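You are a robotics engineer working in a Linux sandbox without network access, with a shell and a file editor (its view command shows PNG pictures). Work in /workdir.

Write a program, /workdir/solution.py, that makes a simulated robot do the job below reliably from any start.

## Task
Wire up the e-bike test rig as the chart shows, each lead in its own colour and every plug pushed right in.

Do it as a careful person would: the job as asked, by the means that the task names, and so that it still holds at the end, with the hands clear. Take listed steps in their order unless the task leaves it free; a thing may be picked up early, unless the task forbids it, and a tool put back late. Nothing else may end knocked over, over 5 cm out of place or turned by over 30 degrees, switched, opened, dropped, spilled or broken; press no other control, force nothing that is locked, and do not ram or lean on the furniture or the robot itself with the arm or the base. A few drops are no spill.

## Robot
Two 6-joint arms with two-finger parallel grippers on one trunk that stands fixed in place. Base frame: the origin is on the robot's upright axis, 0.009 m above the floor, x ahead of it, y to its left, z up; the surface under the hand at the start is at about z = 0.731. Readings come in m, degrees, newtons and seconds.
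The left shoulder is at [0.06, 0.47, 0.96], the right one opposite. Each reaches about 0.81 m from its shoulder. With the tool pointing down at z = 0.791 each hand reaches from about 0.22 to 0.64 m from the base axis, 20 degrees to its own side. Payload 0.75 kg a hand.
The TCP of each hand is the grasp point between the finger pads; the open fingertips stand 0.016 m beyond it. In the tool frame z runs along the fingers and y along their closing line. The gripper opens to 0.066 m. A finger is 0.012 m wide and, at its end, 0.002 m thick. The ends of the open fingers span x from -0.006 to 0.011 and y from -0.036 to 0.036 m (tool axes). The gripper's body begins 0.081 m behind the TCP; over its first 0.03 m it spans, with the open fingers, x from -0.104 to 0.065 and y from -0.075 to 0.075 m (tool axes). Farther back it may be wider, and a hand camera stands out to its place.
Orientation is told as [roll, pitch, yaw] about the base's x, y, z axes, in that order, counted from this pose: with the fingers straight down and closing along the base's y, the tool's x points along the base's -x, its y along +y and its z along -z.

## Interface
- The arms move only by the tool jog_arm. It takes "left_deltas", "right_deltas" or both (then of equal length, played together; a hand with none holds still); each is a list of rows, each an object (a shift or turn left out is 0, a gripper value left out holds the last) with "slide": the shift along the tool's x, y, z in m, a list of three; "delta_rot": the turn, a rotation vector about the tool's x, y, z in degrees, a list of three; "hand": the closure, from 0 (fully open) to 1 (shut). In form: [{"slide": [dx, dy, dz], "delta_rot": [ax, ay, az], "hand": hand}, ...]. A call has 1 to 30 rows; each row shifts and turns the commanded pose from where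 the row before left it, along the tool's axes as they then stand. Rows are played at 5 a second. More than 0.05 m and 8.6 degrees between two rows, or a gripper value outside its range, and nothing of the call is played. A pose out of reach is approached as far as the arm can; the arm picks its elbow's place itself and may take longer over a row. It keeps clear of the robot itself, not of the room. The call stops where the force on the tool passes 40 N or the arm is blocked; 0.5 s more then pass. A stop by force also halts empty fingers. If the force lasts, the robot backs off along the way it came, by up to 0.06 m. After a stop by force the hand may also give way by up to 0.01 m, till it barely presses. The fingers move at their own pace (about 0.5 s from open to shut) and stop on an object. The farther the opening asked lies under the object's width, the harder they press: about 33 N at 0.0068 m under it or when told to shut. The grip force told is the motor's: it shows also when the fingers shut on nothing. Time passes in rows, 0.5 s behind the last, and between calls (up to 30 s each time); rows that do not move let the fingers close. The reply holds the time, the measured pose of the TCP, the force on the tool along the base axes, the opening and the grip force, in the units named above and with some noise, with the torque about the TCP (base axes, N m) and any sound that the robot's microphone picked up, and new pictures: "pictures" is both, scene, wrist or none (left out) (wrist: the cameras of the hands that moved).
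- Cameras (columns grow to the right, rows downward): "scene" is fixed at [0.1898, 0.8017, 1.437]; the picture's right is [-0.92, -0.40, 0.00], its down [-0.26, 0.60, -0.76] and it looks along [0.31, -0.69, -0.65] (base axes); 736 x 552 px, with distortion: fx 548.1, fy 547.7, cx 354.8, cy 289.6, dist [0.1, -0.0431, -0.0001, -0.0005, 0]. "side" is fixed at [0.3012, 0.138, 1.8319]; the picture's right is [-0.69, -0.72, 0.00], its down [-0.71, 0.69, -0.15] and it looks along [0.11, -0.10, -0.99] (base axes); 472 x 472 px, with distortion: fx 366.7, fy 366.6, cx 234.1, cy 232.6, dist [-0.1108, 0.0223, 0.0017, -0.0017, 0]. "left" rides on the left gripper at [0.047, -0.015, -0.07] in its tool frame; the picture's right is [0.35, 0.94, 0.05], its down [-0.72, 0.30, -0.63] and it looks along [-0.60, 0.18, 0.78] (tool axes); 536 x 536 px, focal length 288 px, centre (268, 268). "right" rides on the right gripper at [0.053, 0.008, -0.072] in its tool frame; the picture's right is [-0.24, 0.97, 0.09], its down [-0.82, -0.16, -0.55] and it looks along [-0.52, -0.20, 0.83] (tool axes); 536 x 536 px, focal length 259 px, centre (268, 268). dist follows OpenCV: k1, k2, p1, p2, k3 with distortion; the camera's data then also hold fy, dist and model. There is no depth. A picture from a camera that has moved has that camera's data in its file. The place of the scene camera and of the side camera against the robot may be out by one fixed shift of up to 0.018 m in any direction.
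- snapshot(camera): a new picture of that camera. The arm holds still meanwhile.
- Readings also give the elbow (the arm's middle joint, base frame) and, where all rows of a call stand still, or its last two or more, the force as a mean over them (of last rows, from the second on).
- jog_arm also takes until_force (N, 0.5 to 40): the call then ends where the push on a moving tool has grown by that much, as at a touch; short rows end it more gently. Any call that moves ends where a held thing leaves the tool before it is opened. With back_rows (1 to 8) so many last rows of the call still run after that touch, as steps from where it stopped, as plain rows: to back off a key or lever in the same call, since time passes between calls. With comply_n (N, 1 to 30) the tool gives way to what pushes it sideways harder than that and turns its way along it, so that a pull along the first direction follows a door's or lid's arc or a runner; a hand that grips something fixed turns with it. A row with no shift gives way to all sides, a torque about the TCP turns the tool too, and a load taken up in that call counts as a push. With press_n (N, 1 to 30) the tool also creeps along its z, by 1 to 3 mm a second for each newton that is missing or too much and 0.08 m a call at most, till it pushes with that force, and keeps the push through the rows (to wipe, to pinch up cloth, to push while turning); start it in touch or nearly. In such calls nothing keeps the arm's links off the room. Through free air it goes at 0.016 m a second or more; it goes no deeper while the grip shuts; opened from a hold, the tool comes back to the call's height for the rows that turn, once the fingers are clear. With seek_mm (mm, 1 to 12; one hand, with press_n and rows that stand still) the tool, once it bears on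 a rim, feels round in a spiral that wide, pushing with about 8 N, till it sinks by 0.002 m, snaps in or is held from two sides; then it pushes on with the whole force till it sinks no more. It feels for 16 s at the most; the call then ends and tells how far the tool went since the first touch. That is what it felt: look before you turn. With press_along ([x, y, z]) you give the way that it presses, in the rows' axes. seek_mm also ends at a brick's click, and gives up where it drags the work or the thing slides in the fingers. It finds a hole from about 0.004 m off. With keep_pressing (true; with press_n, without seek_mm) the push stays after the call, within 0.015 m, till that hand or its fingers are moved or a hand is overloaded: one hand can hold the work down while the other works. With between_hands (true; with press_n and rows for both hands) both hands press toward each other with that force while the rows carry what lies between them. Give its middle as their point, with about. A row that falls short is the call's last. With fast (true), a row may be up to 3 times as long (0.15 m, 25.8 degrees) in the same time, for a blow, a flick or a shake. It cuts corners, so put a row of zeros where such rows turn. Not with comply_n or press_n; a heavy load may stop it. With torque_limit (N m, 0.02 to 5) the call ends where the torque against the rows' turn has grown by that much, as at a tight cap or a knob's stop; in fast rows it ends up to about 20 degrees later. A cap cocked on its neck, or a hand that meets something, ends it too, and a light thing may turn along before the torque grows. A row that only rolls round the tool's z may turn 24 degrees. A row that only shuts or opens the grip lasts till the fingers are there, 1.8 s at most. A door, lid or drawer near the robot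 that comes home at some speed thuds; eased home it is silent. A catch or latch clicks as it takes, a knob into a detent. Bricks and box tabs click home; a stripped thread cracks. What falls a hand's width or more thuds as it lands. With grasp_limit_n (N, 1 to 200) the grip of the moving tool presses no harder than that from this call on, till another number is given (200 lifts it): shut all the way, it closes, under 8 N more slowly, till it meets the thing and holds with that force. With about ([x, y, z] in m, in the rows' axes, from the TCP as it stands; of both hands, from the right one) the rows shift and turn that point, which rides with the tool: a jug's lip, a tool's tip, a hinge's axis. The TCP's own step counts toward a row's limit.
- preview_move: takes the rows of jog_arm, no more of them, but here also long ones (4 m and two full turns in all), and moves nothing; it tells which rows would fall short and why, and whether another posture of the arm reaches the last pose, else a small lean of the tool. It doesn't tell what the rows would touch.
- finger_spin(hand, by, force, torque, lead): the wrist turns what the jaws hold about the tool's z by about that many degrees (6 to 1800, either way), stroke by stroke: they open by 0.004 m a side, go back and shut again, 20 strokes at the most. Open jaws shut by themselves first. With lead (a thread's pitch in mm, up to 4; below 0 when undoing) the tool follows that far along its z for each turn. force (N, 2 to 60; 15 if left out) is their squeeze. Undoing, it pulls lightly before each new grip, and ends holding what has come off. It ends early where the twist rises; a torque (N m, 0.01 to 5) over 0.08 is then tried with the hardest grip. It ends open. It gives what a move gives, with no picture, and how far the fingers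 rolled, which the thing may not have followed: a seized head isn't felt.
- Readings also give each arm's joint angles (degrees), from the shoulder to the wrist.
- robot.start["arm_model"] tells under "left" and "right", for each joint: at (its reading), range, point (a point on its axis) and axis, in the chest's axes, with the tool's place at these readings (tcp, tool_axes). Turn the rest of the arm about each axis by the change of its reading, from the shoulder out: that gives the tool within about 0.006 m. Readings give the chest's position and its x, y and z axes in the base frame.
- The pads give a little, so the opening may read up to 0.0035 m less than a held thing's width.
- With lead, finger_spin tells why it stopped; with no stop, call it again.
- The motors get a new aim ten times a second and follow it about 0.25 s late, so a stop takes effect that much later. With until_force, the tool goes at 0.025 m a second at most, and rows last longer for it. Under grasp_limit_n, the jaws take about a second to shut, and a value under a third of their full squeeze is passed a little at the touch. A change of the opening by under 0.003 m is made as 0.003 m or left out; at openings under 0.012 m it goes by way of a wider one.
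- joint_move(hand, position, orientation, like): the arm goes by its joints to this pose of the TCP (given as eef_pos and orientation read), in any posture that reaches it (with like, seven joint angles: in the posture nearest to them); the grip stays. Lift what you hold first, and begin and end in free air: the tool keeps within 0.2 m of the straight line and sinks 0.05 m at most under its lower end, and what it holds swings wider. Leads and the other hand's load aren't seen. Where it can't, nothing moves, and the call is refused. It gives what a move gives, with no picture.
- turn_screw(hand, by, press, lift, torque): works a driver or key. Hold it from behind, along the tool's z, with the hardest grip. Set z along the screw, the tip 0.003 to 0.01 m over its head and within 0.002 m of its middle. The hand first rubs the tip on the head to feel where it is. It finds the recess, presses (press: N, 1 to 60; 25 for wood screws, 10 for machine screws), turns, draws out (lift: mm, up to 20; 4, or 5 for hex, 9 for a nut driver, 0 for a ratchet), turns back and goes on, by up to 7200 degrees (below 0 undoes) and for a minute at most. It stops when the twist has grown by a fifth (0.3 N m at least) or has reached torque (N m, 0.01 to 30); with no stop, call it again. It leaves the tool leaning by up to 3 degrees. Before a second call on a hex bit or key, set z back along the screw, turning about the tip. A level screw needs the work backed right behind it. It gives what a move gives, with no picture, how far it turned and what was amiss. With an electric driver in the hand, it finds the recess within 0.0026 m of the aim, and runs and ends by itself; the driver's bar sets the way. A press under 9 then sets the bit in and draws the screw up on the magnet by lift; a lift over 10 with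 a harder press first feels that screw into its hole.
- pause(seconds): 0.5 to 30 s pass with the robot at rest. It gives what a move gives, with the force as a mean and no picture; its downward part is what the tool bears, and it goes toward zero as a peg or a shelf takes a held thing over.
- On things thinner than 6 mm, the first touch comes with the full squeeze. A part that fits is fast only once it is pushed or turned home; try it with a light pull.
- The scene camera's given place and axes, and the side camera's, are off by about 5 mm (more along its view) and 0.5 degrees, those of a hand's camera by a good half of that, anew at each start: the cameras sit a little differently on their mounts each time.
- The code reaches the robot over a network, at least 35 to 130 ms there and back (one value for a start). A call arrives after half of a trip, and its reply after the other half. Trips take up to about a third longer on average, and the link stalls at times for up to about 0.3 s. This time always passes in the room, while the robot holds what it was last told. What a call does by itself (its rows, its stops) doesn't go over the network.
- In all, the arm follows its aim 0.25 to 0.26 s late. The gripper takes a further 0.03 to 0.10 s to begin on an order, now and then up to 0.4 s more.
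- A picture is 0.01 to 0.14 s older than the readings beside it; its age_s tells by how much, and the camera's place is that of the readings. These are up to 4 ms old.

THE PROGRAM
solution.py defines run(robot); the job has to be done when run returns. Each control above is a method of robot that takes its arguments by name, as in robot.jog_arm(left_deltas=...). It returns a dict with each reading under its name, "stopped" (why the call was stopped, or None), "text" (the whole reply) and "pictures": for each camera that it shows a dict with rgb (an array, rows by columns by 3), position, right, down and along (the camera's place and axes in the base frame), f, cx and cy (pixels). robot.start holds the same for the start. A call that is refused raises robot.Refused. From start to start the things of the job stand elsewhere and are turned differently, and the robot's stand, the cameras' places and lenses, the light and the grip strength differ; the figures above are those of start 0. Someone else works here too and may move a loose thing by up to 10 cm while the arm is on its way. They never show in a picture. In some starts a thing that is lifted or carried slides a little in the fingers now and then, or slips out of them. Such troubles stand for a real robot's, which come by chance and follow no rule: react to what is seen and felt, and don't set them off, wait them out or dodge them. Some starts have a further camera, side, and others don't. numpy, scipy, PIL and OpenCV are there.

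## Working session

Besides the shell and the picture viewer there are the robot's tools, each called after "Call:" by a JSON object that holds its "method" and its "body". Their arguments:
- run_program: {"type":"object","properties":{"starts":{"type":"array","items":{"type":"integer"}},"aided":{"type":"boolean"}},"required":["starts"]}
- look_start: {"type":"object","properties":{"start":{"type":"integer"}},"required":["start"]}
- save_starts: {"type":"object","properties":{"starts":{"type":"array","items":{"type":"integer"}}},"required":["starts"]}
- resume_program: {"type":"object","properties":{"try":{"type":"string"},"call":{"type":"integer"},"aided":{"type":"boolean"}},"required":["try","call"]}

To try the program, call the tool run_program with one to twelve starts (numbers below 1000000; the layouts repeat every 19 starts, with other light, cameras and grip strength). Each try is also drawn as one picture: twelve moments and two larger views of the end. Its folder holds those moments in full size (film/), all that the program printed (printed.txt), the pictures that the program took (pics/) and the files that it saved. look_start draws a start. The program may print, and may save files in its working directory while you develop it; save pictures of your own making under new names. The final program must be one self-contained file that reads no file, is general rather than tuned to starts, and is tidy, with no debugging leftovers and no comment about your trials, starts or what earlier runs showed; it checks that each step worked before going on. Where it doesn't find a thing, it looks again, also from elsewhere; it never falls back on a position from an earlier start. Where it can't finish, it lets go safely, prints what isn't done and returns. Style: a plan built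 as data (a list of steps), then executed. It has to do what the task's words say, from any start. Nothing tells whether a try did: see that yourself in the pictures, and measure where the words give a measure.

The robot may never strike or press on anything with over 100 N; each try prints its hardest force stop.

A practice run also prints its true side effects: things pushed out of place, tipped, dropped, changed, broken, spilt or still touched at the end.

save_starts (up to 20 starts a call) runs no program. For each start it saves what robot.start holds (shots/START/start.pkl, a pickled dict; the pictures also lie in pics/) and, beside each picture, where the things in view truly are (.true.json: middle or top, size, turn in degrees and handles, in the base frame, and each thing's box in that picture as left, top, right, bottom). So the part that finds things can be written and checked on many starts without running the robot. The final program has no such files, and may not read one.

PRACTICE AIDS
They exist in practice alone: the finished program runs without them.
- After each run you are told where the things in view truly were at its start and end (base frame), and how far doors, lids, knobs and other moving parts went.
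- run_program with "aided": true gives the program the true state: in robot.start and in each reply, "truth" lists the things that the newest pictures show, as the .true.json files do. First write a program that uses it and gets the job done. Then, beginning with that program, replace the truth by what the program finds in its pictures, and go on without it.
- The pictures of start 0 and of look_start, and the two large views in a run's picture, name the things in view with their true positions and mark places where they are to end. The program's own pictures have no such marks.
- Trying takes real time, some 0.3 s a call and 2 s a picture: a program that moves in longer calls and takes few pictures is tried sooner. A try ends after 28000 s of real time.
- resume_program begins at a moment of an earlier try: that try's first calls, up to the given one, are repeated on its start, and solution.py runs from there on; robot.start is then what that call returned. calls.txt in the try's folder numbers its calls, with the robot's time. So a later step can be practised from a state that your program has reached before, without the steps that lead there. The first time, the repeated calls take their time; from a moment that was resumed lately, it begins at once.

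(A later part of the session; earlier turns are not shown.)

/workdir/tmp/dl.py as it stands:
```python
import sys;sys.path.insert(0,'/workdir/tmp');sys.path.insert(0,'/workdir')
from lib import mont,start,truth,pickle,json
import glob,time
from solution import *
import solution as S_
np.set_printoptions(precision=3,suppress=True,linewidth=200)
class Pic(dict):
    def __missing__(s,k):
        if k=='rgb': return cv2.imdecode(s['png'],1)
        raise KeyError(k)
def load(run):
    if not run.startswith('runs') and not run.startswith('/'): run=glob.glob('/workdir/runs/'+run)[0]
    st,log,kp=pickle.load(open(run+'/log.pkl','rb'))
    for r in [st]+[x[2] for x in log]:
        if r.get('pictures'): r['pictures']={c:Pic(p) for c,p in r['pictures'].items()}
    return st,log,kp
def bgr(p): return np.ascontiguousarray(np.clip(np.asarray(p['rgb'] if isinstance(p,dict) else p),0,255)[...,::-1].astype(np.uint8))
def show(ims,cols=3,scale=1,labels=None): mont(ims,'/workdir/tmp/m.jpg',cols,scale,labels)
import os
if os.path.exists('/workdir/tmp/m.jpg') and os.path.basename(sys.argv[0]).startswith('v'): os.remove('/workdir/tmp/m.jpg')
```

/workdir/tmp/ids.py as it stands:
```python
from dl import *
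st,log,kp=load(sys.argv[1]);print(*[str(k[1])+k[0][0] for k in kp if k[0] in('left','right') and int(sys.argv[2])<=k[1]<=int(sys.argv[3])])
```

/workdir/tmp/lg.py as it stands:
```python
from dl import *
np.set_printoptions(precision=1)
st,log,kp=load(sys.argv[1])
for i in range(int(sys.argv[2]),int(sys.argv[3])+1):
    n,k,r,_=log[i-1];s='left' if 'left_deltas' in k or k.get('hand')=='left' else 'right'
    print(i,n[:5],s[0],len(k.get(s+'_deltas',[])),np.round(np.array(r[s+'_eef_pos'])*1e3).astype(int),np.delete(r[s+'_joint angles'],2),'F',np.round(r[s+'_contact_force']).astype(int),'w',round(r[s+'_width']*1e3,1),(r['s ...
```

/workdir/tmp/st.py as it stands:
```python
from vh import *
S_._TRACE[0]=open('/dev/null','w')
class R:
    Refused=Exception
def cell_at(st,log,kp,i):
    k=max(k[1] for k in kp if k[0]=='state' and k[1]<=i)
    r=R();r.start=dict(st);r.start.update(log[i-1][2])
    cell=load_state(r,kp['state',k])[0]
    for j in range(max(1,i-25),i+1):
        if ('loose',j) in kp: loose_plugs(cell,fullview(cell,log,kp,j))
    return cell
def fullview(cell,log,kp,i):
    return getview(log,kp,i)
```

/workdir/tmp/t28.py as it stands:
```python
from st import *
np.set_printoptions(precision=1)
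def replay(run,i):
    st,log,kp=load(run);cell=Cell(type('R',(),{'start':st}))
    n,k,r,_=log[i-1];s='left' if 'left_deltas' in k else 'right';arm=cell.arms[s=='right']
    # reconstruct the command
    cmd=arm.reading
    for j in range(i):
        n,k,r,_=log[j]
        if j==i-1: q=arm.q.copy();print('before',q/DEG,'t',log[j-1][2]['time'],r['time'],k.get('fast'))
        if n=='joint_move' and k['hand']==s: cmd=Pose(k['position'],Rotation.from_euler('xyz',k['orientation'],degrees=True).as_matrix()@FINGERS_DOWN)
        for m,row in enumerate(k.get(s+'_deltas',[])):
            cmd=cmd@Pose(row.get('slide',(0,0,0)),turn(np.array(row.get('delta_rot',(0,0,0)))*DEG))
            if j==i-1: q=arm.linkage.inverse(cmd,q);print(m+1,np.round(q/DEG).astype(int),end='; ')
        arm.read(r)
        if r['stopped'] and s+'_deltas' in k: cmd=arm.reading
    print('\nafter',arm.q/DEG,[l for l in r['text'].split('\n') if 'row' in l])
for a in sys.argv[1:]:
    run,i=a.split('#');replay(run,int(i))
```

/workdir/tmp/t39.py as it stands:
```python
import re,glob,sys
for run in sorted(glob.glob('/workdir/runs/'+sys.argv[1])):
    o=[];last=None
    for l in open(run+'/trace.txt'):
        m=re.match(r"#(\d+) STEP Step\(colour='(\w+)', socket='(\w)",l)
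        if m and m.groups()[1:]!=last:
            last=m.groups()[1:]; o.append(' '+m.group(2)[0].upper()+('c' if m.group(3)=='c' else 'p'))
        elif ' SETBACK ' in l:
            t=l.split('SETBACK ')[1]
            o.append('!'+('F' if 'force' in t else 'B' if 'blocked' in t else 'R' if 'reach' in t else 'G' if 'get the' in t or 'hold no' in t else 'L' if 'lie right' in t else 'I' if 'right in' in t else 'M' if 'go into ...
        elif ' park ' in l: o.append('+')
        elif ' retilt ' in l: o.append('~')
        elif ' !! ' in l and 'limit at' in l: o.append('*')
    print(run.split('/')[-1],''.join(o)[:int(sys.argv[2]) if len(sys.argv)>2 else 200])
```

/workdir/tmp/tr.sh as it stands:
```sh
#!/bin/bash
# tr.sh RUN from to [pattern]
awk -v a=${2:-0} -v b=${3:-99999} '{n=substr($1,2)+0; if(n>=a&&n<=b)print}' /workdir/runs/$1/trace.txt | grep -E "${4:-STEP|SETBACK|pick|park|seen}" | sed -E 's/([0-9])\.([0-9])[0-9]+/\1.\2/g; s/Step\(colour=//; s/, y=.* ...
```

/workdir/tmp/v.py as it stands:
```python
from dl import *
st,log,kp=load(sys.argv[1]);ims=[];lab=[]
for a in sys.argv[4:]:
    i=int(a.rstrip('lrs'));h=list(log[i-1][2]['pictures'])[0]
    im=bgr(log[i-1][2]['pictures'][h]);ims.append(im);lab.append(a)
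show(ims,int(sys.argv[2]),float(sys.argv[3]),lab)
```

Call:
{"method": "run_program", "body": {"starts": [11,12,14,13,15,17,18,10]}}

```text
start 11: the program ran to its end; ended at 1940 s after 1195 calls; force stops 3, the hardest at 54 N; side effects: none; picture: runs/026_start11/film.png
truly, at the start (base frame, m): yellow lead middle [0.446, -0.153, 0.737]; yellow plug middle [0.377, -0.052, 0.74], turned 27.0 degrees; yellow plug middle [0.42, -0.031, 0.74], turned -154.0 degrees; red lead middle [0.321, -0.245, 0.738]; red plug middle [0.275, -0.36, 0.74], turned 169.0 degrees; red plug middle [0.32, -0.37, 0.74], turned 169.0 degrees; purple lead middle [0.377, -0.347, 0.736]; purple plug middle [0.319, -0.458, 0.74], turned -15.0 degrees; purple plug middle [0.365, -0.471, 0.74], turned 163.0 degrees; green lead middle [0.24, 0.128, 0.736]; green plug middle [0.268, 0.25, 0.74], turned -24.0 degrees; green plug middle [0.312, 0.23, 0.74], turned -24.0 degrees; orange lead middle [0.345, -0.1, 0.738]; orange plug middle [0.309, 0.018, 0.74], turned -175.0 degrees; orange plug middle [0.357, 0.026, 0.74], turned -175.0 degrees; blue lead middle [0.438, 0.152, 0.736]
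truly, at the end (base frame, m): yellow lead middle [0.371, 0.057, 0.746]; yellow plug middle [0.491, 0.091, 0.767], turned -20.0 degrees; yellow plug middle [0.489, 0.006, 0.767], turned 6.0 degrees; red lead middle [0.457, 0.064, 0.767]; red plug middle [0.489, -0.036, 0.768], turned -87.0 degrees; red plug middle [0.493, 0.259, 0.767], turned -149.0 degrees; purple lead middle [0.399, -0.223, 0.749]; purple plug middle [0.484, -0.364, 0.767], turned -123.0 degrees; purple plug middle [0.488, -0.073, 0.768], turned -92.0 degrees; green lead middle [0.398, 0.025, 0.757]; green plug middle [0.492, 0.176, 0.768], turned -161.0 degrees; green plug middle [0.488, -0.115, 0.768], turned -158.0 degrees; orange lead middle [0.341, -0.106, 0.751]; orange plug middle [0.487, -0.153, 0.767], turned 75.0 degrees; orange plug middle [0.189, -0.066, 0.685], turned 37.0 degrees; blue lead middle [0.449, -0.242, 0.75]
Not done: orange lead to THROTTLE (no hand can take the plug where it lies).
11 of 12 plugs are right in.
real 3390 cpu 161 pics 310

start 12: the program ran to its end; ended at 1600 s after 986 calls; force stops 1, the hardest at 46 N; side effects: none; picture: runs/026_start12/film.png
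truly, at the start (base frame, m): yellow lead middle [0.378, -0.12, 0.737]; yellow plug middle [0.393, 0.005, 0.738], turned 168.0 degrees; yellow plug middle [0.435, -0.012, 0.738], turned 165.0 degrees; red lead middle [0.267, -0.242, 0.737]; red plug middle [0.238, -0.367, 0.738], turned -3.0 degrees; red plug middle [0.284, -0.36, 0.738], turned -12.0 degrees; purple lead middle [0.301, -0.165, 0.737]; purple plug middle [0.348, -0.285, 0.738], turned 24.0 degrees; purple plug middle [0.386, -0.252, 0.739], turned -13.0 degrees; green lead middle [0.283, 0.255, 0.734]; green plug middle [0.267, 0.379, 0.738], turned -2.0 degrees; green plug middle [0.315, 0.376, 0.738], turned -3.0 degrees; orange lead middle [0.304, -0.198, 0.735]; orange plug middle [0.288, -0.067, 0.739], turned -141.0 degrees; orange plug middle [0.355, -0.088, 0.738], turned -8.0 degrees; blue lead middle [0.366, 0.231, 0.734]
truly, at the end (base frame, m): yellow lead middle [0.396, 0.078, 0.746]; yellow plug middle [0.511, 0.145, 0.765], turned 56.0 degrees; yellow plug middle [0.506, 0.06, 0.765], turned 83.0 degrees; red lead middle [0.459, 0.136, 0.761]; red plug middle [0.521, 0.314, 0.765], turned 87.0 degrees; purple lead middle [0.424, -0.125, 0.755]; purple plug middle [0.483, -0.309, 0.765], turned -170.0 degrees; purple plug middle [0.5, -0.019, 0.765], turned -103.0 degrees; green lead middle [0.421, 0.098, 0.755]; green plug middle [0.516, 0.229, 0.766], turned -102.0 degrees; green plug middle [0.499, -0.059, 0.766], turned -93.0 degrees; orange lead middle [0.407, -0.226, 0.752]; orange plug middle [0.496, -0.099, 0.766], turned -99.0 degrees; orange plug middle [0.478, -0.394, 0.766], turned 71.0 degrees; blue lead middle [0.372, -0.167, 0.746]; blue plug middle [0.494, -0.14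, 0.765], turned -84.0 degrees
12 of 12 plugs are right in.
real 2571 cpu 148 pics 282

start 14: the program ran to its end; ended at 1114 s after 701 calls; force stops 0; side effects: none; picture: runs/026_start14/film.png
truly, at the start (base frame, m): yellow lead middle [0.363, -0.177, 0.738]; yellow plug middle [0.381, -0.053, 0.738], turned -179.0 degrees; yellow plug middle [0.436, -0.073, 0.737], turned 159.0 degrees; red lead middle [0.347, -0.19, 0.737]; red plug middle [0.282, -0.298, 0.737], turned 163.0 degrees; red plug middle [0.337, -0.317, 0.737], turned 168.0 degrees; purple lead middle [0.373, -0.247, 0.735]; purple plug middle [0.4, -0.373, 0.737], turned -157.0 degrees; purple plug middle [0.461, -0.337, 0.737], turned -149.0 degrees; green lead middle [0.289, 0.236, 0.733]; green plug middle [0.262, 0.358, 0.737], turned 3.0 degrees; green plug middle [0.31, 0.36, 0.737], turned 2.0 degrees; orange lead middle [0.345, -0.064, 0.734]; orange plug middle [0.345, 0.061, 0.737], turned 169.0 degrees; orange plug middle [0.392, 0.051, 0.737], turned 169.0 degrees; blue lead middle [0.467, 0.224, 0.733]
truly, at the end (base frame, m): yellow lead middle [0.453, 0.057, 0.752]; red lead middle [0.42, 0.18, 0.745]; red plug middle [0.509, 0.036, 0.764], turned 93.0 degrees; red plug middle [0.508, 0.33, 0.764], turned -89.0 degrees; purple lead middle [0.463, -0.117, 0.759]; purple plug middle [0.509, -0.293, 0.765], turned 88.0 degrees; purple plug middle [0.509, -0.004, 0.766], turned 94.0 degrees; green lead middle [0.415, 0.1, 0.746]; green plug middle [0.509, 0.246, 0.765], turned -108.0 degrees; green plug middle [0.509, -0.043, 0.764], turned -81.0 degrees; orange lead middle [0.428, -0.226, 0.76]; orange plug middle [0.509, -0.084, 0.764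], turned -91.0 degrees; orange plug middle [0.509, -0.379, 0.765], turned -90.0 degrees; blue lead middle [0.47, -0.145, 0.754]; blue plug middle [0.509, -0.124, 0.764], turned -90.0 degrees; blue plug middle [0.509, -0.209, 0.764], turned 90.0 degrees
12 of 12 plugs are right in.
real 1866 cpu 98 pics 160

start 13: the program ran to its end; ended at 1100 s after 759 calls; force stops 1, the hardest at 40 N; side effects: none; picture: runs/026_start13/film.png
truly, at the start (base frame, m): yellow lead middle [0.532, -0.351, 0.752]; yellow plug middle [0.471, -0.242, 0.756], turned 19.0 degrees; yellow plug middle [0.517, -0.227, 0.756], turned 28.0 degrees; red lead middle [0.422, -0.444, 0.752]; red plug middle [0.397, -0.566, 0.756], turned 0.0 degrees; red plug middle [0.444, -0.567, 0.756], turned 180.0 degrees; purple lead middle [0.4, -0.515, 0.757]; purple plug middle [0.423, -0.635, 0.756], turned -6.0 degrees; purple plug middle [0.491, -0.595, 0.756], turned -143.0 degrees; green lead middle [0.445, -0.026, 0.752]; green plug middle [0.4, 0.091, 0.756], turned 12.0 degrees; green plug middle [0.447, 0.099, 0.756], turned 10.0 degrees; orange lead middle [0.5, -0.281, 0.754]; orange plug middle [0.462, -0.163, 0.756], turned 4.0 degrees; orange plug middle [0.51, -0.16, 0.756], turned -176.0 degrees; blue lead middle [0.576, -0.053, 0.752]
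truly, at the end (base frame, m): yellow lead middle [0.509, -0.121, 0.764]; yellow plug middle [0.63, -0.08, 0.783], turned 83.0 degrees; yellow plug middle [0.627, -0.165, 0.783], turned -11.0 degrees; red lead middle [0.569, -0.094, 0.781]; red plug middle [0.626, -0.206, 0.784], turned -64.0 degrees; red plug middle [0.635, 0.089, 0.784], turned 89.0 degrees; purple lead middle [0.565, -0.352, 0.783]; purple plug middle [0.617, -0.535, 0.784], turned 102.0 degrees; purple plug middle [0.625, -0.246, 0.783], turned 23.0 degrees; green lead middle [0.532, -0.137, 0.769]; green plug middle [0.632, 0.004, 0.783], turned 89.0 degrees; green plug middle [0.624, -0.285, 0.783], turned 84.0 degrees; orange lead middle [0.525, -0.473, 0.768]; orange plug middle [0.623, -0.326, 0.784], turned -112.0 degrees; orange plug middle [0.614, -0.62, 0.784], turned 73.0 degrees; blue lead middle [0.512, -0.422, 0.765]
12 of 12 plugs are right in.
real 1647 cpu 72 pics 143

start 15: the program ran to its end; ended at 958 s after 684 calls; force stops 0; side effects: none; picture: runs/026_start15/film.png
truly, at the start (base frame, m): yellow lead middle [0.485, -0.037, 0.738]; yellow plug middle [0.454, 0.084, 0.742], turned -177.0 degrees; yellow plug middle [0.501, 0.087, 0.742], turned -177.0 degrees; red lead middle [0.291, -0.238, 0.733]; red plug middle [0.346, -0.352, 0.741], turned -145.0 degrees; red plug middle [0.382, -0.32, 0.741], turned -140.0 degrees; purple lead middle [0.434, -0.231, 0.738]; purple plug middle [0.485, -0.345, 0.742], turned 36.0 degrees; purple plug middle [0.524, -0.317, 0.742], turned -145.0 degrees; green lead middle [0.287, 0.231, 0.738]; green plug middle [0.246, 0.349, 0.742], turned 10.0 degrees; green plug middle [0.293, 0.355, 0.742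], turned 8.0 degrees; orange lead middle [0.308, -0.09, 0.738]; orange plug middle [0.304, 0.034, 0.742], turned 176.0 degrees; orange plug middle [0.343, 0.028, 0.742], turned 164.0 degrees; blue lead middle [0.439, 0.176, 0.738]
truly, at the end (base frame, m): yellow lead middle [0.41, 0.159, 0.749]; yellow plug middle [0.524, 0.214, 0.769], turned 5.0 degrees; yellow plug middle [0.534, 0.13, 0.769], turned 95.0 degrees; red lead middle [0.428, 0.224, 0.754]; red plug middle [0.539, 0.09, 0.769], turned 100.0 degrees; red plug middle [0.503, 0.382, 0.769], turned -83.0 degrees; purple lead middle [0.483, -0.105, 0.777]; purple plug middle [0.579, -0.237, 0.769], turned -108.0 degrees; purple plug middle [0.544, 0.05, 0.769], turned -85.0 degrees; green lead middle [0.436, 0.143, 0.756]; green plug middle [0.514, 0.298, 0.769], turned -102.0 degrees; green plug middle [0.549, 0.011, 0.769], turned -81.0 degrees; orange lead middle [0.479, -0.179, 0.754]; orange plug middle [0.553, -0.029, 0.769], turned -141.0 degrees; orange plug middle [0.589, -0.322, 0.769], turned 97.0 degrees; blue lead middle [0.494, -0.083, 0.765]
12 of 12 plugs are right in.
real 1446 cpu 69 pics 132

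start 17: the program ran to its end; ended at 1057 s after 743 calls; force stops 0; side effects: none; picture: runs/026_start17/film.png
truly, at the start (base frame, m): yellow lead middle [0.482, -0.102, 0.734]; yellow plug middle [0.408, -0.009, 0.738], turned 36.0 degrees; yellow plug middle [0.447, 0.019, 0.738], turned -145.0 degrees; red lead middle [0.274, -0.201, 0.734]; red plug middle [0.309, -0.321, 0.738], turned -153.0 degrees; red plug middle [0.352, -0.298, 0.738], turned -153.0 degrees; purple lead middle [0.425, -0.257, 0.734]; purple plug middle [0.48, -0.378, 0.738], turned 30.0 degrees; purple plug middle [0.509, -0.336, 0.738], turned 30.0 degrees; green lead middle [0.264, 0.143, 0.734]; green plug middle [0.241, 0.265, 0.738], turned 179.0 degrees; green plug middle [0.289, 0.266, 0.738], turned 179.0 degrees; orange lead middle [0.341, -0.073, 0.734]; orange plug middle [0.262, 0.014, 0.738], turned 26.0 degrees; orange plug middle [0.297, 0.052, 0.738], turned 172.0 degrees; blue lead middle [0.44, 0.261, 0.734]
truly, at the end (base frame, m): yellow lead middle [0.375, 0.143, 0.745]; yellow plug middle [0.489, 0.189, 0.765], turned 145.0 degrees; yellow plug middle [0.497, 0.104, 0.765], turned 84.0 degrees; red lead middle [0.393, 0.202, 0.751]; red plug middle [0.501, 0.065, 0.765], turned 67.0 degrees; red plug middle [0.473, 0.358, 0.765], turned -84.0 degrees; purple lead middle [0.425, -0.127, 0.747]; purple plug middle [0.533, -0.264, 0.765], turned 107.0 degrees; purple plug middle [0.505, 0.026, 0.765], turned -97.0 degrees; green lead middle [0.399, 0.12, 0.754]; green plug middle [0.481, 0.273, 0.765], turned -83.0 degrees; green plug middle [0.509, -0.015, 0.765], turned -84.0 degrees; orange lead middle [0.434, -0.21, 0.752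]; orange plug middle [0.513, -0.055, 0.765], turned -117.0 degrees; orange plug middle [0.541, -0.348, 0.765], turned -90.0 degrees; blue lead middle [0.4, -0.148, 0.746]
12 of 12 plugs are right in.
real 1418 cpu 69 pics 153

start 18: the program ran to its end; ended at 870 s after 613 calls; force stops 1, the hardest at 60 N; side effects: none; picture: runs/026_start18/film.png
truly, at the start (base frame, m): yellow lead middle [0.361, 0.085, 0.74]; yellow plug middle [0.395, 0.203, 0.742], turned 151.0 degrees; yellow plug middle [0.438, 0.181, 0.742], turned 152.0 degrees; red lead middle [0.35, -0.053, 0.738]; red plug middle [0.293, -0.164, 0.742], turned -16.0 degrees; red plug middle [0.339, -0.178, 0.742], turned 163.0 degrees; purple lead middle [0.381, -0.166, 0.738]; purple plug middle [0.357, -0.292, 0.742], turned 12.0 degrees; purple plug middle [0.404, -0.282, 0.742], turned -168.0 degrees; green lead middle [0.407, 0.279, 0.738]; green plug middle [0.422, 0.387, 0.742], turned -176.0 degrees; green plug middle [0.47, 0.39, 0.742], turned 4.0 degrees; orange lead middle [0.27, -0.049, 0.738]; orange plug middle [0.273, 0.076, 0.742], turned -12.0 degrees; orange plug middle [0.32, 0.065, 0.742], turned 164.0 degrees; blue lead middle [0.36, 0.344, 0.738]
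truly, at the end (base frame, m): yellow lead middle [0.406, 0.247, 0.749]; yellow plug middle [0.524, 0.287, 0.769], turned 98.0 degrees; yellow plug middle [0.525, 0.202, 0.769], turned -11.0 degrees; red lead middle [0.43, 0.309, 0.756]; red plug middle [0.526, 0.162, 0.77], turned -68.0 degrees; red plug middle [0.524, 0.457, 0.77], turned -86.0 degrees; purple lead middle [0.432, -0.017, 0.755]; purple plug middle [0.528, -0.167, 0.769], turned -92.0 degrees; purple plug middle [0.526, 0.122, 0.769], turned -90.0 degrees; green lead middle [0.432, 0.219, 0.755]; green plug middle [0.526, 0.083, 0.769], turned 108.0 degrees; green plug middle [0.524, 0.372, 0.769], turned -87.0 degrees; orange lead middle [0.434, -0.104, 0.753]; orange plug middle [0.526, 0.043, 0.769], turned 92.0 degrees; orange plug middle [0.528, -0.252, 0.769], turned 134.0 degrees; blue lead middle [0.422, 0.009, 0.749]
12 of 12 plugs are right in.
real 1294 cpu 62 pics 126

start 10: the program ran to its end; ended at 904 s after 604 calls; force stops 0; side effects: none; picture: runs/026_start10/film.png
truly, at the start (base frame, m): yellow lead middle [0.543, -0.28, 0.754]; yellow plug middle [0.537, -0.159, 0.755], turned -6.0 degrees; yellow plug middle [0.583, -0.159, 0.755], turned -8.0 degrees; red lead middle [0.482, -0.411, 0.754]; red plug middle [0.423, -0.529, 0.756], turned 159.0 degrees; red plug middle [0.469, -0.526, 0.756], turned -56.0 degrees; purple lead middle [0.534, -0.464, 0.752]; purple plug middle [0.546, -0.591, 0.756], turned 15.0 degrees; purple plug middle [0.59, -0.573, 0.756], turned 16.0 degrees; green lead middle [0.391, -0.048, 0.752]; green plug middle [0.361, 0.058, 0.756], turned -167.0 degrees; green plug middle [0.408, 0.069, 0.756], turned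 13.0 degrees; orange lead middle [0.447, -0.251, 0.752]; orange plug middle [0.401, -0.135, 0.756], turned 36.0 degrees; orange plug middle [0.448, -0.126, 0.756], turned -170.0 degrees; blue lead middle [0.473, -0.063, 0.752]
truly, at the end (base frame, m): yellow lead middle [0.478, -0.097, 0.761]; yellow plug middle [0.594, -0.054, 0.783], turned -77.0 degrees; yellow plug middle [0.601, -0.138, 0.783], turned -55.0 degrees; red lead middle [0.52, -0.041, 0.772]; red plug middle [0.581, 0.115, 0.783], turned -84.0 degrees; red plug middle [0.604, -0.178, 0.783], turned -79.0 degrees; purple lead middle [0.537, -0.388, 0.776]; purple plug middle [0.629, -0.508, 0.784], turned -79.0 degrees; purple plug middle [0.607, -0.219, 0.784], turned 46.0 degrees; green lead middle [0.506, -0.125, 0.77]; green plug middle [0.588, 0.031, 0.783], turned 94.0 degrees; green plug middle [0.61, -0.258, 0.783], turned -41.0 degrees; orange lead middle [0.54, -0.44, 0.77]; orange plug middle [0.613, -0.298, 0.783], turned -86.0 degrees; orange plug middle [0.635, -0.592, 0.782], turned 63.0 degrees; blue lead middle [0.531, -0.401, 0.774]
12 of 12 plugs are right in.
real 1423 cpu 76 pics 125
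```

```bash
cd /workdir/tmp; python3 t39.py '026*' 330; for r in 11 12 13 18; do grep -h "!!.*limit at" ../runs/026_start$r/trace.txt | cut -c1-100; done
```

```text
026_start10  Bp Bc Op Oc Yc Yp Gc Gp Rp+++~!L415+ Rc Pc Pp
026_start11  Bp++ Bc Op*!F142*!F146!R149!G154+!D186 Oc Yc~ Yp Rp+ Rc Pc Pp Gc+ Gp Op!?656!?678+!G716!?728*!F750!L776+!M830++~!L881+~!L913+!G945+!M1013+!G1061!G1092!W1118!W1142 Rp Rc
026_start12  Yc Yp Pc Pp!I176 Bp+ Bc Rp+ Rc~!G376~!R398!R406~!G425!G460 Op*!F481 Oc!G555!G566!G577 Gc Gp Rc!W715!G731!R738!G756!G776!?803!?845!R862!G887!L925+
026_start13  Bp!?32!G44*!F57!G71+!I137 Bc Op Oc Yc Yp Gc Gp~ Rp+~!R469+ Rc~ Pc Pp!I702 Bp
026_start14  Yc+ Yp Bp+ Bc Rp+ Rc Pc+ Pp+ Op+ Oc!G508!G531!G544!G557!G571 Gc Gp Oc
026_start15  Bp+ Bc+ Yc~!G161!W166+ Yp Pc Pp Rp+ Rc Op+ Oc Gc Gp
026_start17  Yc+ Yp Pc Pp Bp+!I248 Bc Rp+ Rc Op Oc Gc~!I497!I517!I547!I568!I590 Gp Gc!I659!I680
026_start18  Bp Bc Yc Yp Gc+ Gp Rp+*!F299!G311+!I375 Rc Pc+ Pp Op Oc
#142 !! 232.900 stopped in row 4 (right hand): the force on the tool passed its limit at 51 N (the r
#146 !! 241.800 stopped in row 5 (right hand): the force on the tool passed its limit at 46 N (the r
#750 !! 1202.600 stopped in row 4 (right hand): the force on the tool passed its limit at 54 N (the 
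#481 !! 767.300 stopped in row 9 (right hand): the force on the tool passed its limit at 46 N (the r
#57 !! 121.800 stopped in row 1 (right hand): the force on the tool passed its limit at 40 N (the re
#299 !! 430.800 heard: thud stopped in row 9 (left hand): the force on the tool passed its limit at 
```

```bash
cd /workdir/tmp; ./tr.sh 026_start18 268 315 "STEP|SETBACK|pick|park|retilt|grasp|held|!!" 150 20; python3 lg.py 026_start18 297 303; python3 ids.py 026_start18 268 315; python3 t28.py 026_start18#299 | head -16
```

```text
#271 STEP 'red', 'BRAKE'
#273 pick 7.7 right [-202.9 -279.2 -30.2] -107.0 [25.0 0.0 -3.0] False [54.5 44.3 71.8 -14.0 87.7 -15.6]
#279 grasp -0.5 20.0 11.2
#281 park 1.3 [-125.0 -135.0 -28.5] -27.7 [65.1 51.8 57.0 -31.5 73.5 -78.5]
#290 pick 12.5 left [-128.8 -171.4 -31.1] -63.4 [25.0 -9.0 -3.0] True [-51.4 45.7 68.9 -19.4 45.0 -159.6]
#297 grasp -5.5 20.0 11.2
#298 held 0.9 [3.6 -0.0 14.2] [51.2 -0.1 25.5] tip [-128.5 -176.6 37.6] [-50.7 -1.4] w 11.2
#299 !! 430.8 heard: thud stopped in row 9 (left hand): the force on the tool passed its limit at 60 N (the readings are from after the stop); the com
#299 SETBACK a move was cut short (stopped in row 9 (left hand): the force on the tool passed its limit at 60 N (the readings are from after the stop)
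#301 STEP 'red', 'BRAKE'
#303 pick 14.9 left [-74.5 -105.0 -29.9] -52.0 [31.0 -9.0 -3.0] True [-44.4 38.8 84.5 -24.6 30.0 -157.4]
#311 grasp 2.0 30.0 0.0
#311 SETBACK the fingers did not get the lead
#313 STEP 'red', 'BRAKE'
297 jog_a l 2 [412 -57 751] [ 52.3  59.3  56.6  18.7  43.2 162. ] F [-5  5  2] w 11.2 
298 jog_a l 11 [401 -41 817] [ 52.1  48.   65.4  18.2  45.7 162.3] F [ 1  0 -3] w 11.2 
299 jog_a l 17 [419 136 831] [ 35.4  26.4 104.5  36.9  32.  145.7] F [-4  1  0] w 0.0 row 9 (left hand): the force on the too
300 jog_a l 1 [422 131 836] [ 35.7  26.5 103.3  36.7  32.5 146.2] F [-2  2  0] w 0.0 
301 jog_a l 1 [422 131 836] [ 35.7  26.5 103.3  36.8  32.6 146. ] F [-2  2  0] w 24.1 
302 joint l 0 [422 131 835] [ 35.6  26.5 103.3  36.5  32.7 146.2] F [-2  1  0] w 24.1 
303 jog_a l 10 [413 151 995] [ 35.   33.4  55.9  17.8 103.   56.8] F [-6  4 -2] w 65.9 
270l 271l 273r 274r 280r 289r 290r 292l 298l 303l 304l
before [ -52.1   47.9   65.4  -18.1   45.7 -162.5] t 428.3 430.8 False
1 [ -49   42   72  -21   44 -159]; 2 [ -46   38   80  -23   42 -157]; 3 [ -43   35   86  -26   40 -155]; 4 [ -40   32   92  -29   39 -152]; 5 [ -36   29   98  -31   37 -150]; 6 [ -33   27  103  -34   35 -147]; 7 [ -29   24  108  -36   33 -145]; 8 [ -25   22  112  -39   32 -143]; 9 [ -20   20  116  -41   30 -140]; 10 [ -16   19  119  -44   28 -138]; 11 [ -11   18  121  -47   26 -135]; 12 [  -7   17  124  -49   25 -133]; 13 [  -2   16  125  -52   23 -131]; 14 [   2   16  126  -54   21 -128]; 15 [   6   17  127  -57   19 -126]; 16 [   6   17  127  -57   19 -126]; 17 [   6   17  127  -57   19 -126]; 
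after [ -35.4   26.3  104.6  -36.9   32.1 -145.7] ['stopped in row 9 (left hand): the force on the tool passed its limit at 60 N (the readings are from after the stop); the commanded pose is now the measured one']
```

```bash
cd /workdir/tmp; python3 v.py 026_start18 3 0.8 273r 274r 290r 292l 298l 303l 2>&1 | tail -1
```

```text
(no output)
```

View /workdir/tmp/m.jpg

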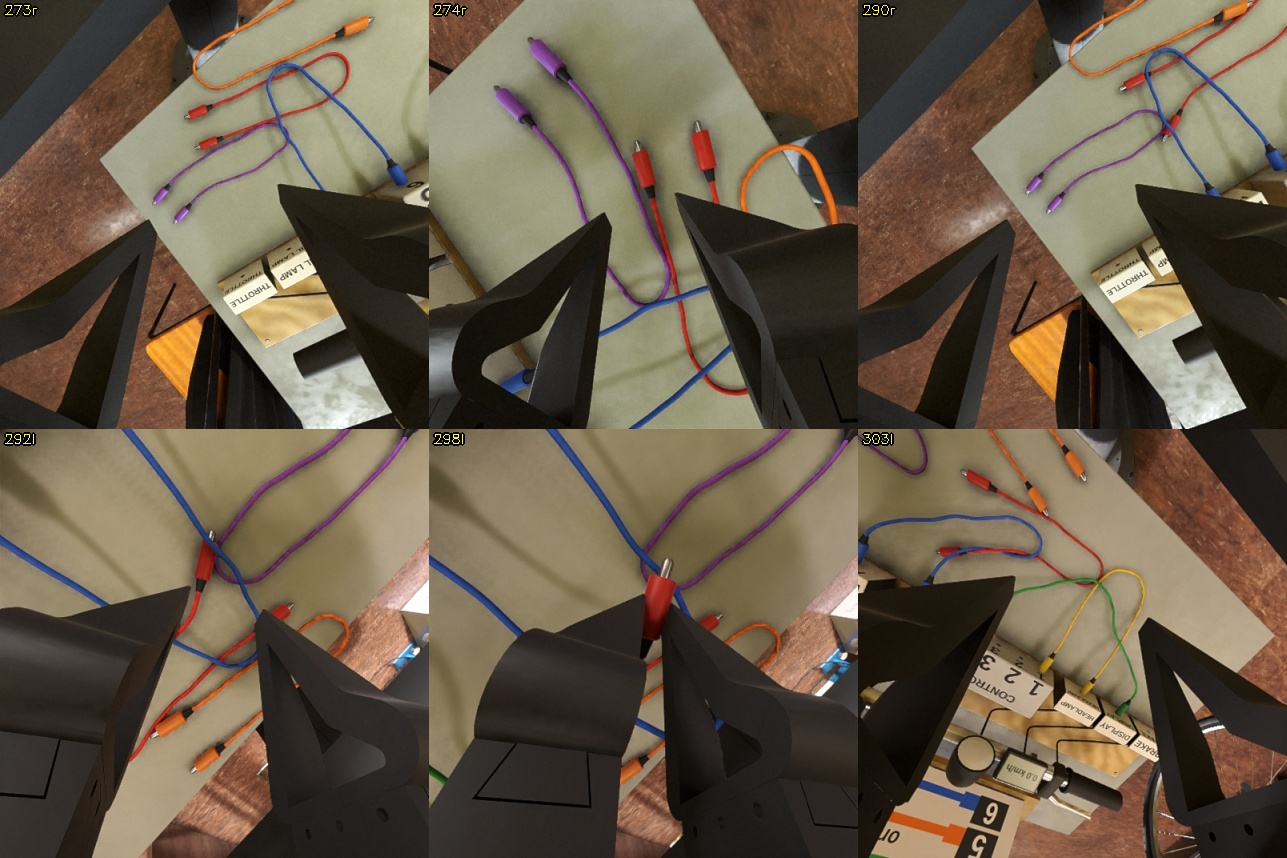

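```bash
cd /workdir/tmp; ./tr.sh 026_start12 345 580 "STEP|SETBACK|pick|park|retilt|grasp" 110 50 | sed -E 's/ \[[-0-9. ]*\]?$//'; python3 ids.py 026_start12 350 580
```

```text
#354 STEP 'red', 'controller 2'
#355 pick 10.8 right [-160.3 91.6 -29.2] 154.8 [19.0 -9.0 -3.0] True
#362 grasp -5.5 20.0 11.5
#365 retilt 10.8 [-119.2 129.8 -18.2] 28.6 32.0
#376 grasp -3.0 18.0 8.0
#376 SETBACK the fingers did not get the lead
#378 STEP 'red', 'controller 2'
#381 pick 5.0 left [-132.1 89.5 -28.1] -109.9 [25.0 0.0 -3.0] True
#387 grasp 2.0 20.0 11.5
#389 retilt 5.6 [-87.9 139.2 -17.9] -28.6 25.0
#397 grasp -3.0 18.0 11.2
#398 SETBACK the left arm cannot reach there
#403 STEP 'red', 'controller 2'
#405 pick 19.1 left [-114.6 129.1 -29.5] 179.6 [12.0 10.0 -60.0] False
#406 SETBACK the left arm cannot reach there
#406 STEP 'red', 'controller 2'
#407 pick 9.0 left [-114.4 129.4 -30.4] 179.4 [12.0 0.0 2.0] True
#412 grasp 2.0 30.0 11.2
#415 retilt 7.8 [-89.0 134.8 -17.9] 0.0 25.0
#425 grasp -3.0 18.0 9.0
#425 SETBACK the fingers did not get the lead
#427 STEP 'red', 'controller 2'
#436 pick 3.8 left [-82.9 136.1 -23.6] 9.6 [25.0 0.0 -3.0] True
#445 pick 3.9 left [-83.1 136.1 -23.9] 9.4 [25.0 0.0 -3.0] True
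#454 pick 3.9 left [-83.0 136.0 -23.8] 8.6 [25.0 0.0 -3.0] True
#460 grasp -3.0 30.0 8.6
#460 SETBACK the fingers did not get the lead
#462 STEP 'orange', 'THROTTLE'
#473 pick 12.7 right [-40.2 47.9 -29.7] 17.2 [25.0 0.0 -40.0] False
#479 grasp -42.5 24.0 4.8
#481 SETBACK a move was cut short (stopped in row 9 (right hand): the force on the tool passed its limit at 46
#486 STEP 'orange', 'THROTTLE'
#490 pick 0.5 right [-78.4 -53.4 -30.8] -33.5 [19.0 0.0 -3.0] True
#497 grasp -3.0 30.0 11.5
#522 STEP 'orange', 'controller 5'
#549 pick 17.5 right [-36.1 72.1 -28.5] 76.6 [25.0 0.0 -90.0] False
#555 grasp -92.5 28.0 0.0
#555 SETBACK the fingers did not get the lead
#557 STEP 'orange', 'controller 5'
#560 pick 27.6 left [-45.0 50.0 -25.7] 61.5 [0.0 -18.0 2.0] True
#566 grasp 7.0 20.0 9.0
#566 SETBACK the fingers did not get the lead
#568 STEP 'orange', 'controller 5'
#570 pick 18.9 right [-65.6 56.1 -27.4] 81.8 [25.0 0.0 -90.0] False
#577 grasp -90.0 28.0 0.0
#577 SETBACK the fingers did not get the lead
#579 STEP 'orange', 'controller 5'
354l 355l 357r 363r 381l 382l 388l 398l 405l 406l 407l 408l 413l 429l 430l 432r 433r 435l 436l 437l 438l 439l 441r 442r 444l 445l 446l 447l 448l 450r 451r 453l 454l 455l 465r 467l 469r 471l 473r 474r 480r 488r 490l 492r 498r 499r 501r 522r 523r 525l 527r 529l 531r 532r 534l 536r 538l 540r 541r 543l 545r 547l 549r 550r 560l 561l 570l 572r
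```

```bash
cd /workdir/tmp; ./tr.sh 026_start11 128 235 "STEP|SETBACK|pick|park|retilt|grasp" 110 50 | sed -E 's/ \[[-0-9. ]*\]?$//'; python3 ids.py 026_start11 128 235
```

```text
#135 STEP 'orange', 'THROTTLE'
#140 pick 24.2 right [-18.7 -37.9 -27.7] 102.7 [0.0 -28.0 -3.0] False
#142 SETBACK a move was cut short (stopped in row 4 (right hand): the force on the tool passed its limit at 51
#142 STEP 'orange', 'THROTTLE'
#144 pick 24.4 right [-19.1 -38.3 -26.4] 103.5 [0.0 -28.0 -3.0] False
#146 SETBACK a move was cut short (stopped in row 5 (right hand): the force on the tool passed its limit at 46
#146 STEP 'orange', 'THROTTLE'
#148 pick 53.8 right [-18.5 -38.3 -27.7] 103.3 [25.0 0.0 -90.0] False
#149 SETBACK the right arm cannot reach there
#149 STEP 'orange', 'THROTTLE'
#150 pick 23.4 right [-18.9 -38.2 -27.0] 102.7 [12.0 -28.0 -3.0] False
#154 grasp -0.5 20.0 0.0
#154 SETBACK the fingers did not get the lead
#156 STEP 'orange', 'THROTTLE'
#158 pick 24.9 right [-18.8 -36.6 -25.9] 101.9 [12.0 -28.0 -3.0] False
#164 grasp -0.5 20.0 11.3
#166 park 3.4 [-110.0 105.0 -28.5] 102.8
#175 pick 2.4 right [-113.6 105.9 -30.3] 111.5 [25.0 0.0 -3.0] True
#182 grasp -3.0 30.0 11.6
#186 SETBACK a cord hangs over the plug's pin
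#191 STEP 'orange', 'controller 5'
#194 pick 1.7 right [-161.2 5.8 -30.5] 97.4 [25.0 0.0 -3.0] True
#200 grasp -3.0 30.0 11.3
#227 STEP 'yellow', 'controller 1'
#228 pick 7.7 right [-60.4 65.7 -30.5] 109.6 [12.0 -9.0 2.0] True
#234 grasp 2.0 30.0 11.3
134r 135r 137l 138l 140r 141r 144r 145r 148r 149r 150r 151r 158r 159r 165r 175l 177r 183r 184r 186r 193r 194r 195r 201r 202r 204r 227r 228r 229r 235r
```

```bash
cd /workdir/tmp; python3 v.py 026_start12 4 0.66 355l 357r 382l 406l 437l 474r 490l 550r 2>&1 | tail -1; cp m.jpg m2.jpg; python3 ids.py 026_start11 17 30; python3 v.py 026_start11 4 0.66 20r 140r 141r 186r 2>&1 | tail -1; python3 lg.py 026_start11 141 143;  python3 t28.py 026_start11#142 | head -16
```

```text
17r 18r 19r 20r 22l 24r 26l 27l
141 jog_a r 8 [ 488 -168  814] [ 40.6  32.7  96.1 -28.2  31.3 139.7] F [0 0 1] w 36.0 
142 jog_a r 5 [ 489 -156  809] [ 42.6  35.   93.2 -32.2  34.1 149.6] F [-3  0  5] w 19.6 row 4 (right hand): the force on the to
143 joint r 0 [ 489 -156  809] [ 42.6  35.   93.3 -32.2  33.9 149.4] F [-1  0  2] w 20.2 
before [ 40.6  32.6  96.3 -28.2  31.2 139.7] t 230.7 232.9 False
1 [ 42  34  93 -30  32 143]; 2 [ 44  36  91 -32  33 148]; 3 [ 45  38  92 -33  32 150]; 4 [ 44  41  91 -36  29 152]; 5 [ 44  41  91 -36  29 152]; 
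after [ 42.6  34.9  93.3 -32.2  34.1 149.7] ['stopped in row 4 (right hand): the force on the tool passed its limit at 51 N (the readings are from after the stop); the commanded pose is now the measured one']
```

View /workdir/tmp/m2.jpg

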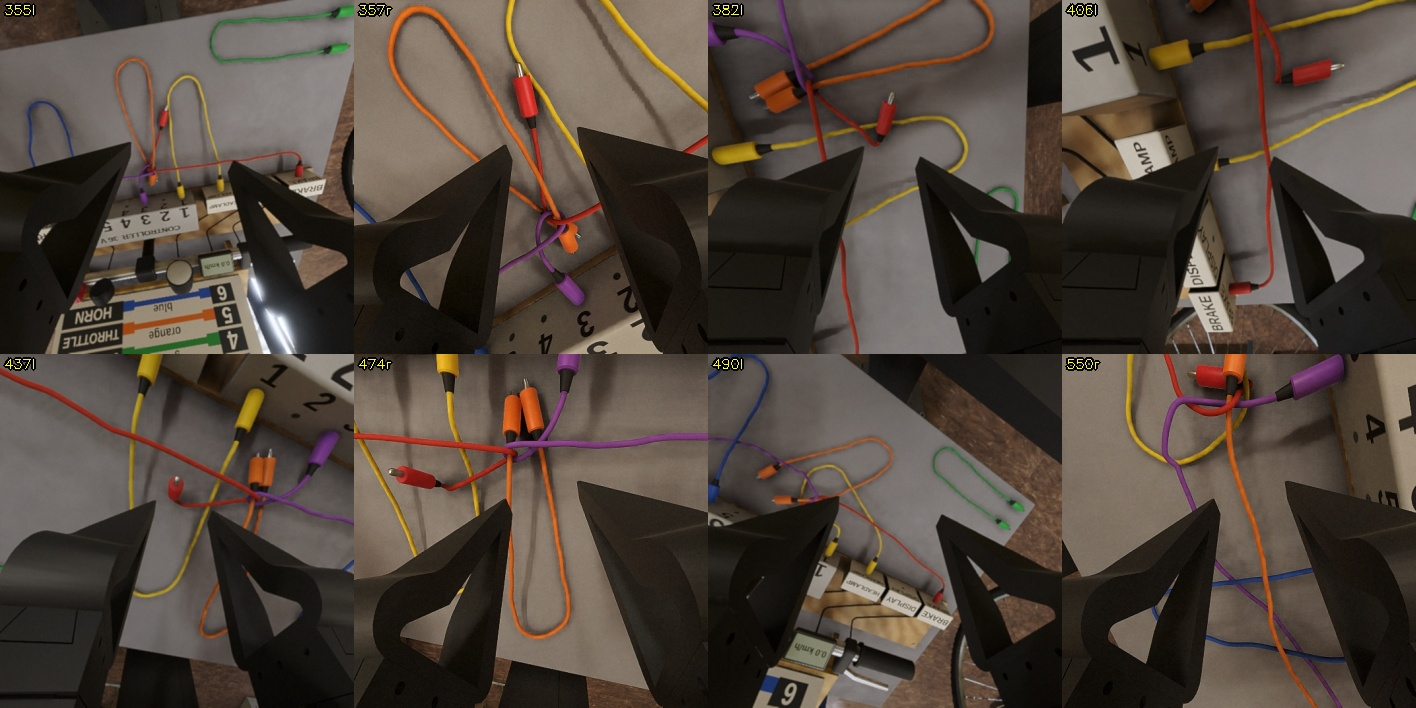

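View /workdir/tmp/m.jpg

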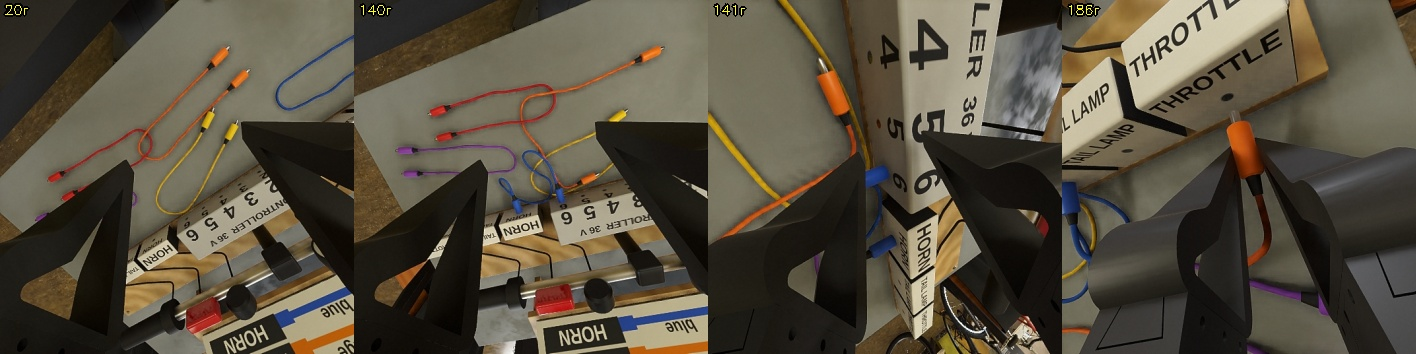

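```bash
cd /workdir/tmp; grep -n "RIG_STEPS" ../src/30_rig.py; ./tr.sh 026_start11 20 135 "STEP|SETBACK|pick|park|retilt|order" 110 50 | sed -E 's/ \[[-0-9. ]*\]?$//'; ./tr.sh 026_start11 630 1200 "SETBACK|pick|park|retilt|haul|grasp" 110 70 | sed -E 's/ \[[-0-9. ]*\]?$//'
```

```text
10:RIG_STEPS = ((0, 0.035), (0.06, 0.17), (0.19, 0.33))  # front and top of ports, handlebar and chart
#24 order ('blue', 'orange', 'yellow', 'red', 'purple', 'green') (('blue', 'yellow'), np.float64(0.9)) (('blue
#24 STEP 'blue', 'HORN'
#26 pick 11.2 left [-32.3 367.2 -32.3] 85.1 [12.0 -10.0 -3.0] False
#34 park 2.6 [-95.0 180.0 -28.5] 15.9
#42 pick 6.0 left [-87.2 217.0 -31.3] 27.9 [25.0 0.0 -3.0] False
#50 park 0.7 [-95.0 120.0 -28.5] -1.2
#58 pick 0.9 right [-87.7 131.2 -29.8] 13.7 [25.0 0.0 -3.0] True
#97 STEP 'blue', 'controller 6'
#99 pick 4.9 right [-133.3 65.2 -30.0] 113.6 [25.0 0.0 -3.0] True
#135 STEP 'orange', 'THROTTLE'
#639 pick 20.9 left [-102.8 67.8 -28.5] -128.9 [12.0 10.0 -3.0] False
#648 pick 19.9 right [-71.1 69.8 -28.0] -46.3 [19.0 9.0 -3.0] True
#655 grasp -8.0 30.0 9.2
#656 SETBACK another lead is caught in the fingers
#668 pick 21.9 left [-96.0 91.5 -13.4] -36.5 [12.0 0.0 -90.0] False
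#675 grasp -95.0 20.0 3.4
#678 SETBACK the left arm did not follow
#686 pick 26.3 left [-89.3 39.0 -30.0] -61.9 [0.0 10.0 -120.0] False
#693 grasp -120.0 28.0 2.2
#695 park 5.1 [-185.0 -60.0 -28.5] -123.7
#710 pick 11.4 right [-81.4 59.4 -28.2] -25.8 [19.0 0.0 -3.0] True
#716 grasp -8.0 30.0 3.1
#716 SETBACK the fingers did not get the lead
#720 pick 14.1 right [-63.8 55.2 -29.4] -20.1 [19.0 9.0 -3.0] True
#727 grasp 2.0 20.0 11.5
#728 SETBACK another lead is caught in the fingers
#741 pick 17.7 right [-75.3 49.0 -28.2] -28.8 [19.0 9.0 -3.0] True
#748 grasp -8.0 30.0 11.6
#750 SETBACK a move was cut short (stopped in row 4 (right hand): the force on the tool passed its limit at 54
#765 pick 12.0 right [-73.0 27.1 -29.6] -37.5 [25.0 0.0 -3.0] True
#772 grasp 2.0 20.0 11.5
#776 SETBACK the plug does not lie right in the fingers
#780 park 2.0 [-125.0 -255.0 -28.5] -65.1
#788 pick 0.9 right [-127.5 -253.3 -28.5] -49.9 [19.0 0.0 -3.0] True
#794 grasp -3.0 30.0 11.5
#830 SETBACK the plug did not go into the socket
#834 park 0.9 [-125.0 -255.0 -28.5] -65.1
#842 pick 11.9 right [-129.4 -256.6 -28.4] -47.3 [25.0 0.0 -40.0] False
#848 grasp -40.0 24.0 1.7
#850 park 1.0 [-140.0 -240.0 -28.5] -69.5
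#858 pick 9.3 right [-126.7 -212.8 -29.4] -19.7 [12.0 0.0 2.0] True
#865 grasp -3.0 20.0 11.5
#867 retilt 5.9 [-87.9 -300.4 -17.9] -28.6 25.0
#877 grasp -3.0 18.0 11.5
#881 SETBACK the plug does not lie right in the fingers
#885 park 1.0 [-125.0 -255.0 -28.5] -65.1
#893 pick 8.6 right [-141.7 -247.6 -29.8] -21.2 [0.0 0.0 2.0] True
#900 grasp 2.0 30.0 11.6
#902 retilt 5.9 [-87.9 -300.4 -17.9] -28.6 25.0
#912 grasp -3.0 18.0 10.6
#913 SETBACK the plug does not lie right in the fingers
#916 park 0.7 [-125.0 -255.0 -28.5] -65.1
#924 pick 1.5 right [-141.5 -234.9 -29.1] -46.2 [25.0 0.0 -3.0] True
#930 grasp -3.0 30.0 11.6
#945 SETBACK the fingers hold no plug
#950 park 1.0 [-125.0 -255.0 -28.5] -65.1
#967 pick 3.2 right [-146.9 -243.2 -28.9] -42.5 [19.0 -9.0 -3.0] True
#973 grasp -3.0 30.0 11.5
#1013 SETBACK the plug did not go into the socket
#1017 park 2.1 [-110.0 -270.0 -28.5] -61.5
#1025 pick 0.8 right [-112.8 -271.4 -29.8] -39.0 [19.0 0.0 -3.0] True
#1032 grasp -3.0 30.0 11.6
#1061 SETBACK the fingers hold no plug
#1086 pick 25.4 right [-28.1 10.4 -28.5] 64.9 [25.0 0.0 -90.0] False
#1092 grasp -92.5 28.0 0.0
#1092 SETBACK the fingers did not get the lead
#1118 SETBACK no hand can take the plug where it lies
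#1142 SETBACK no hand can take the plug where it lies
```

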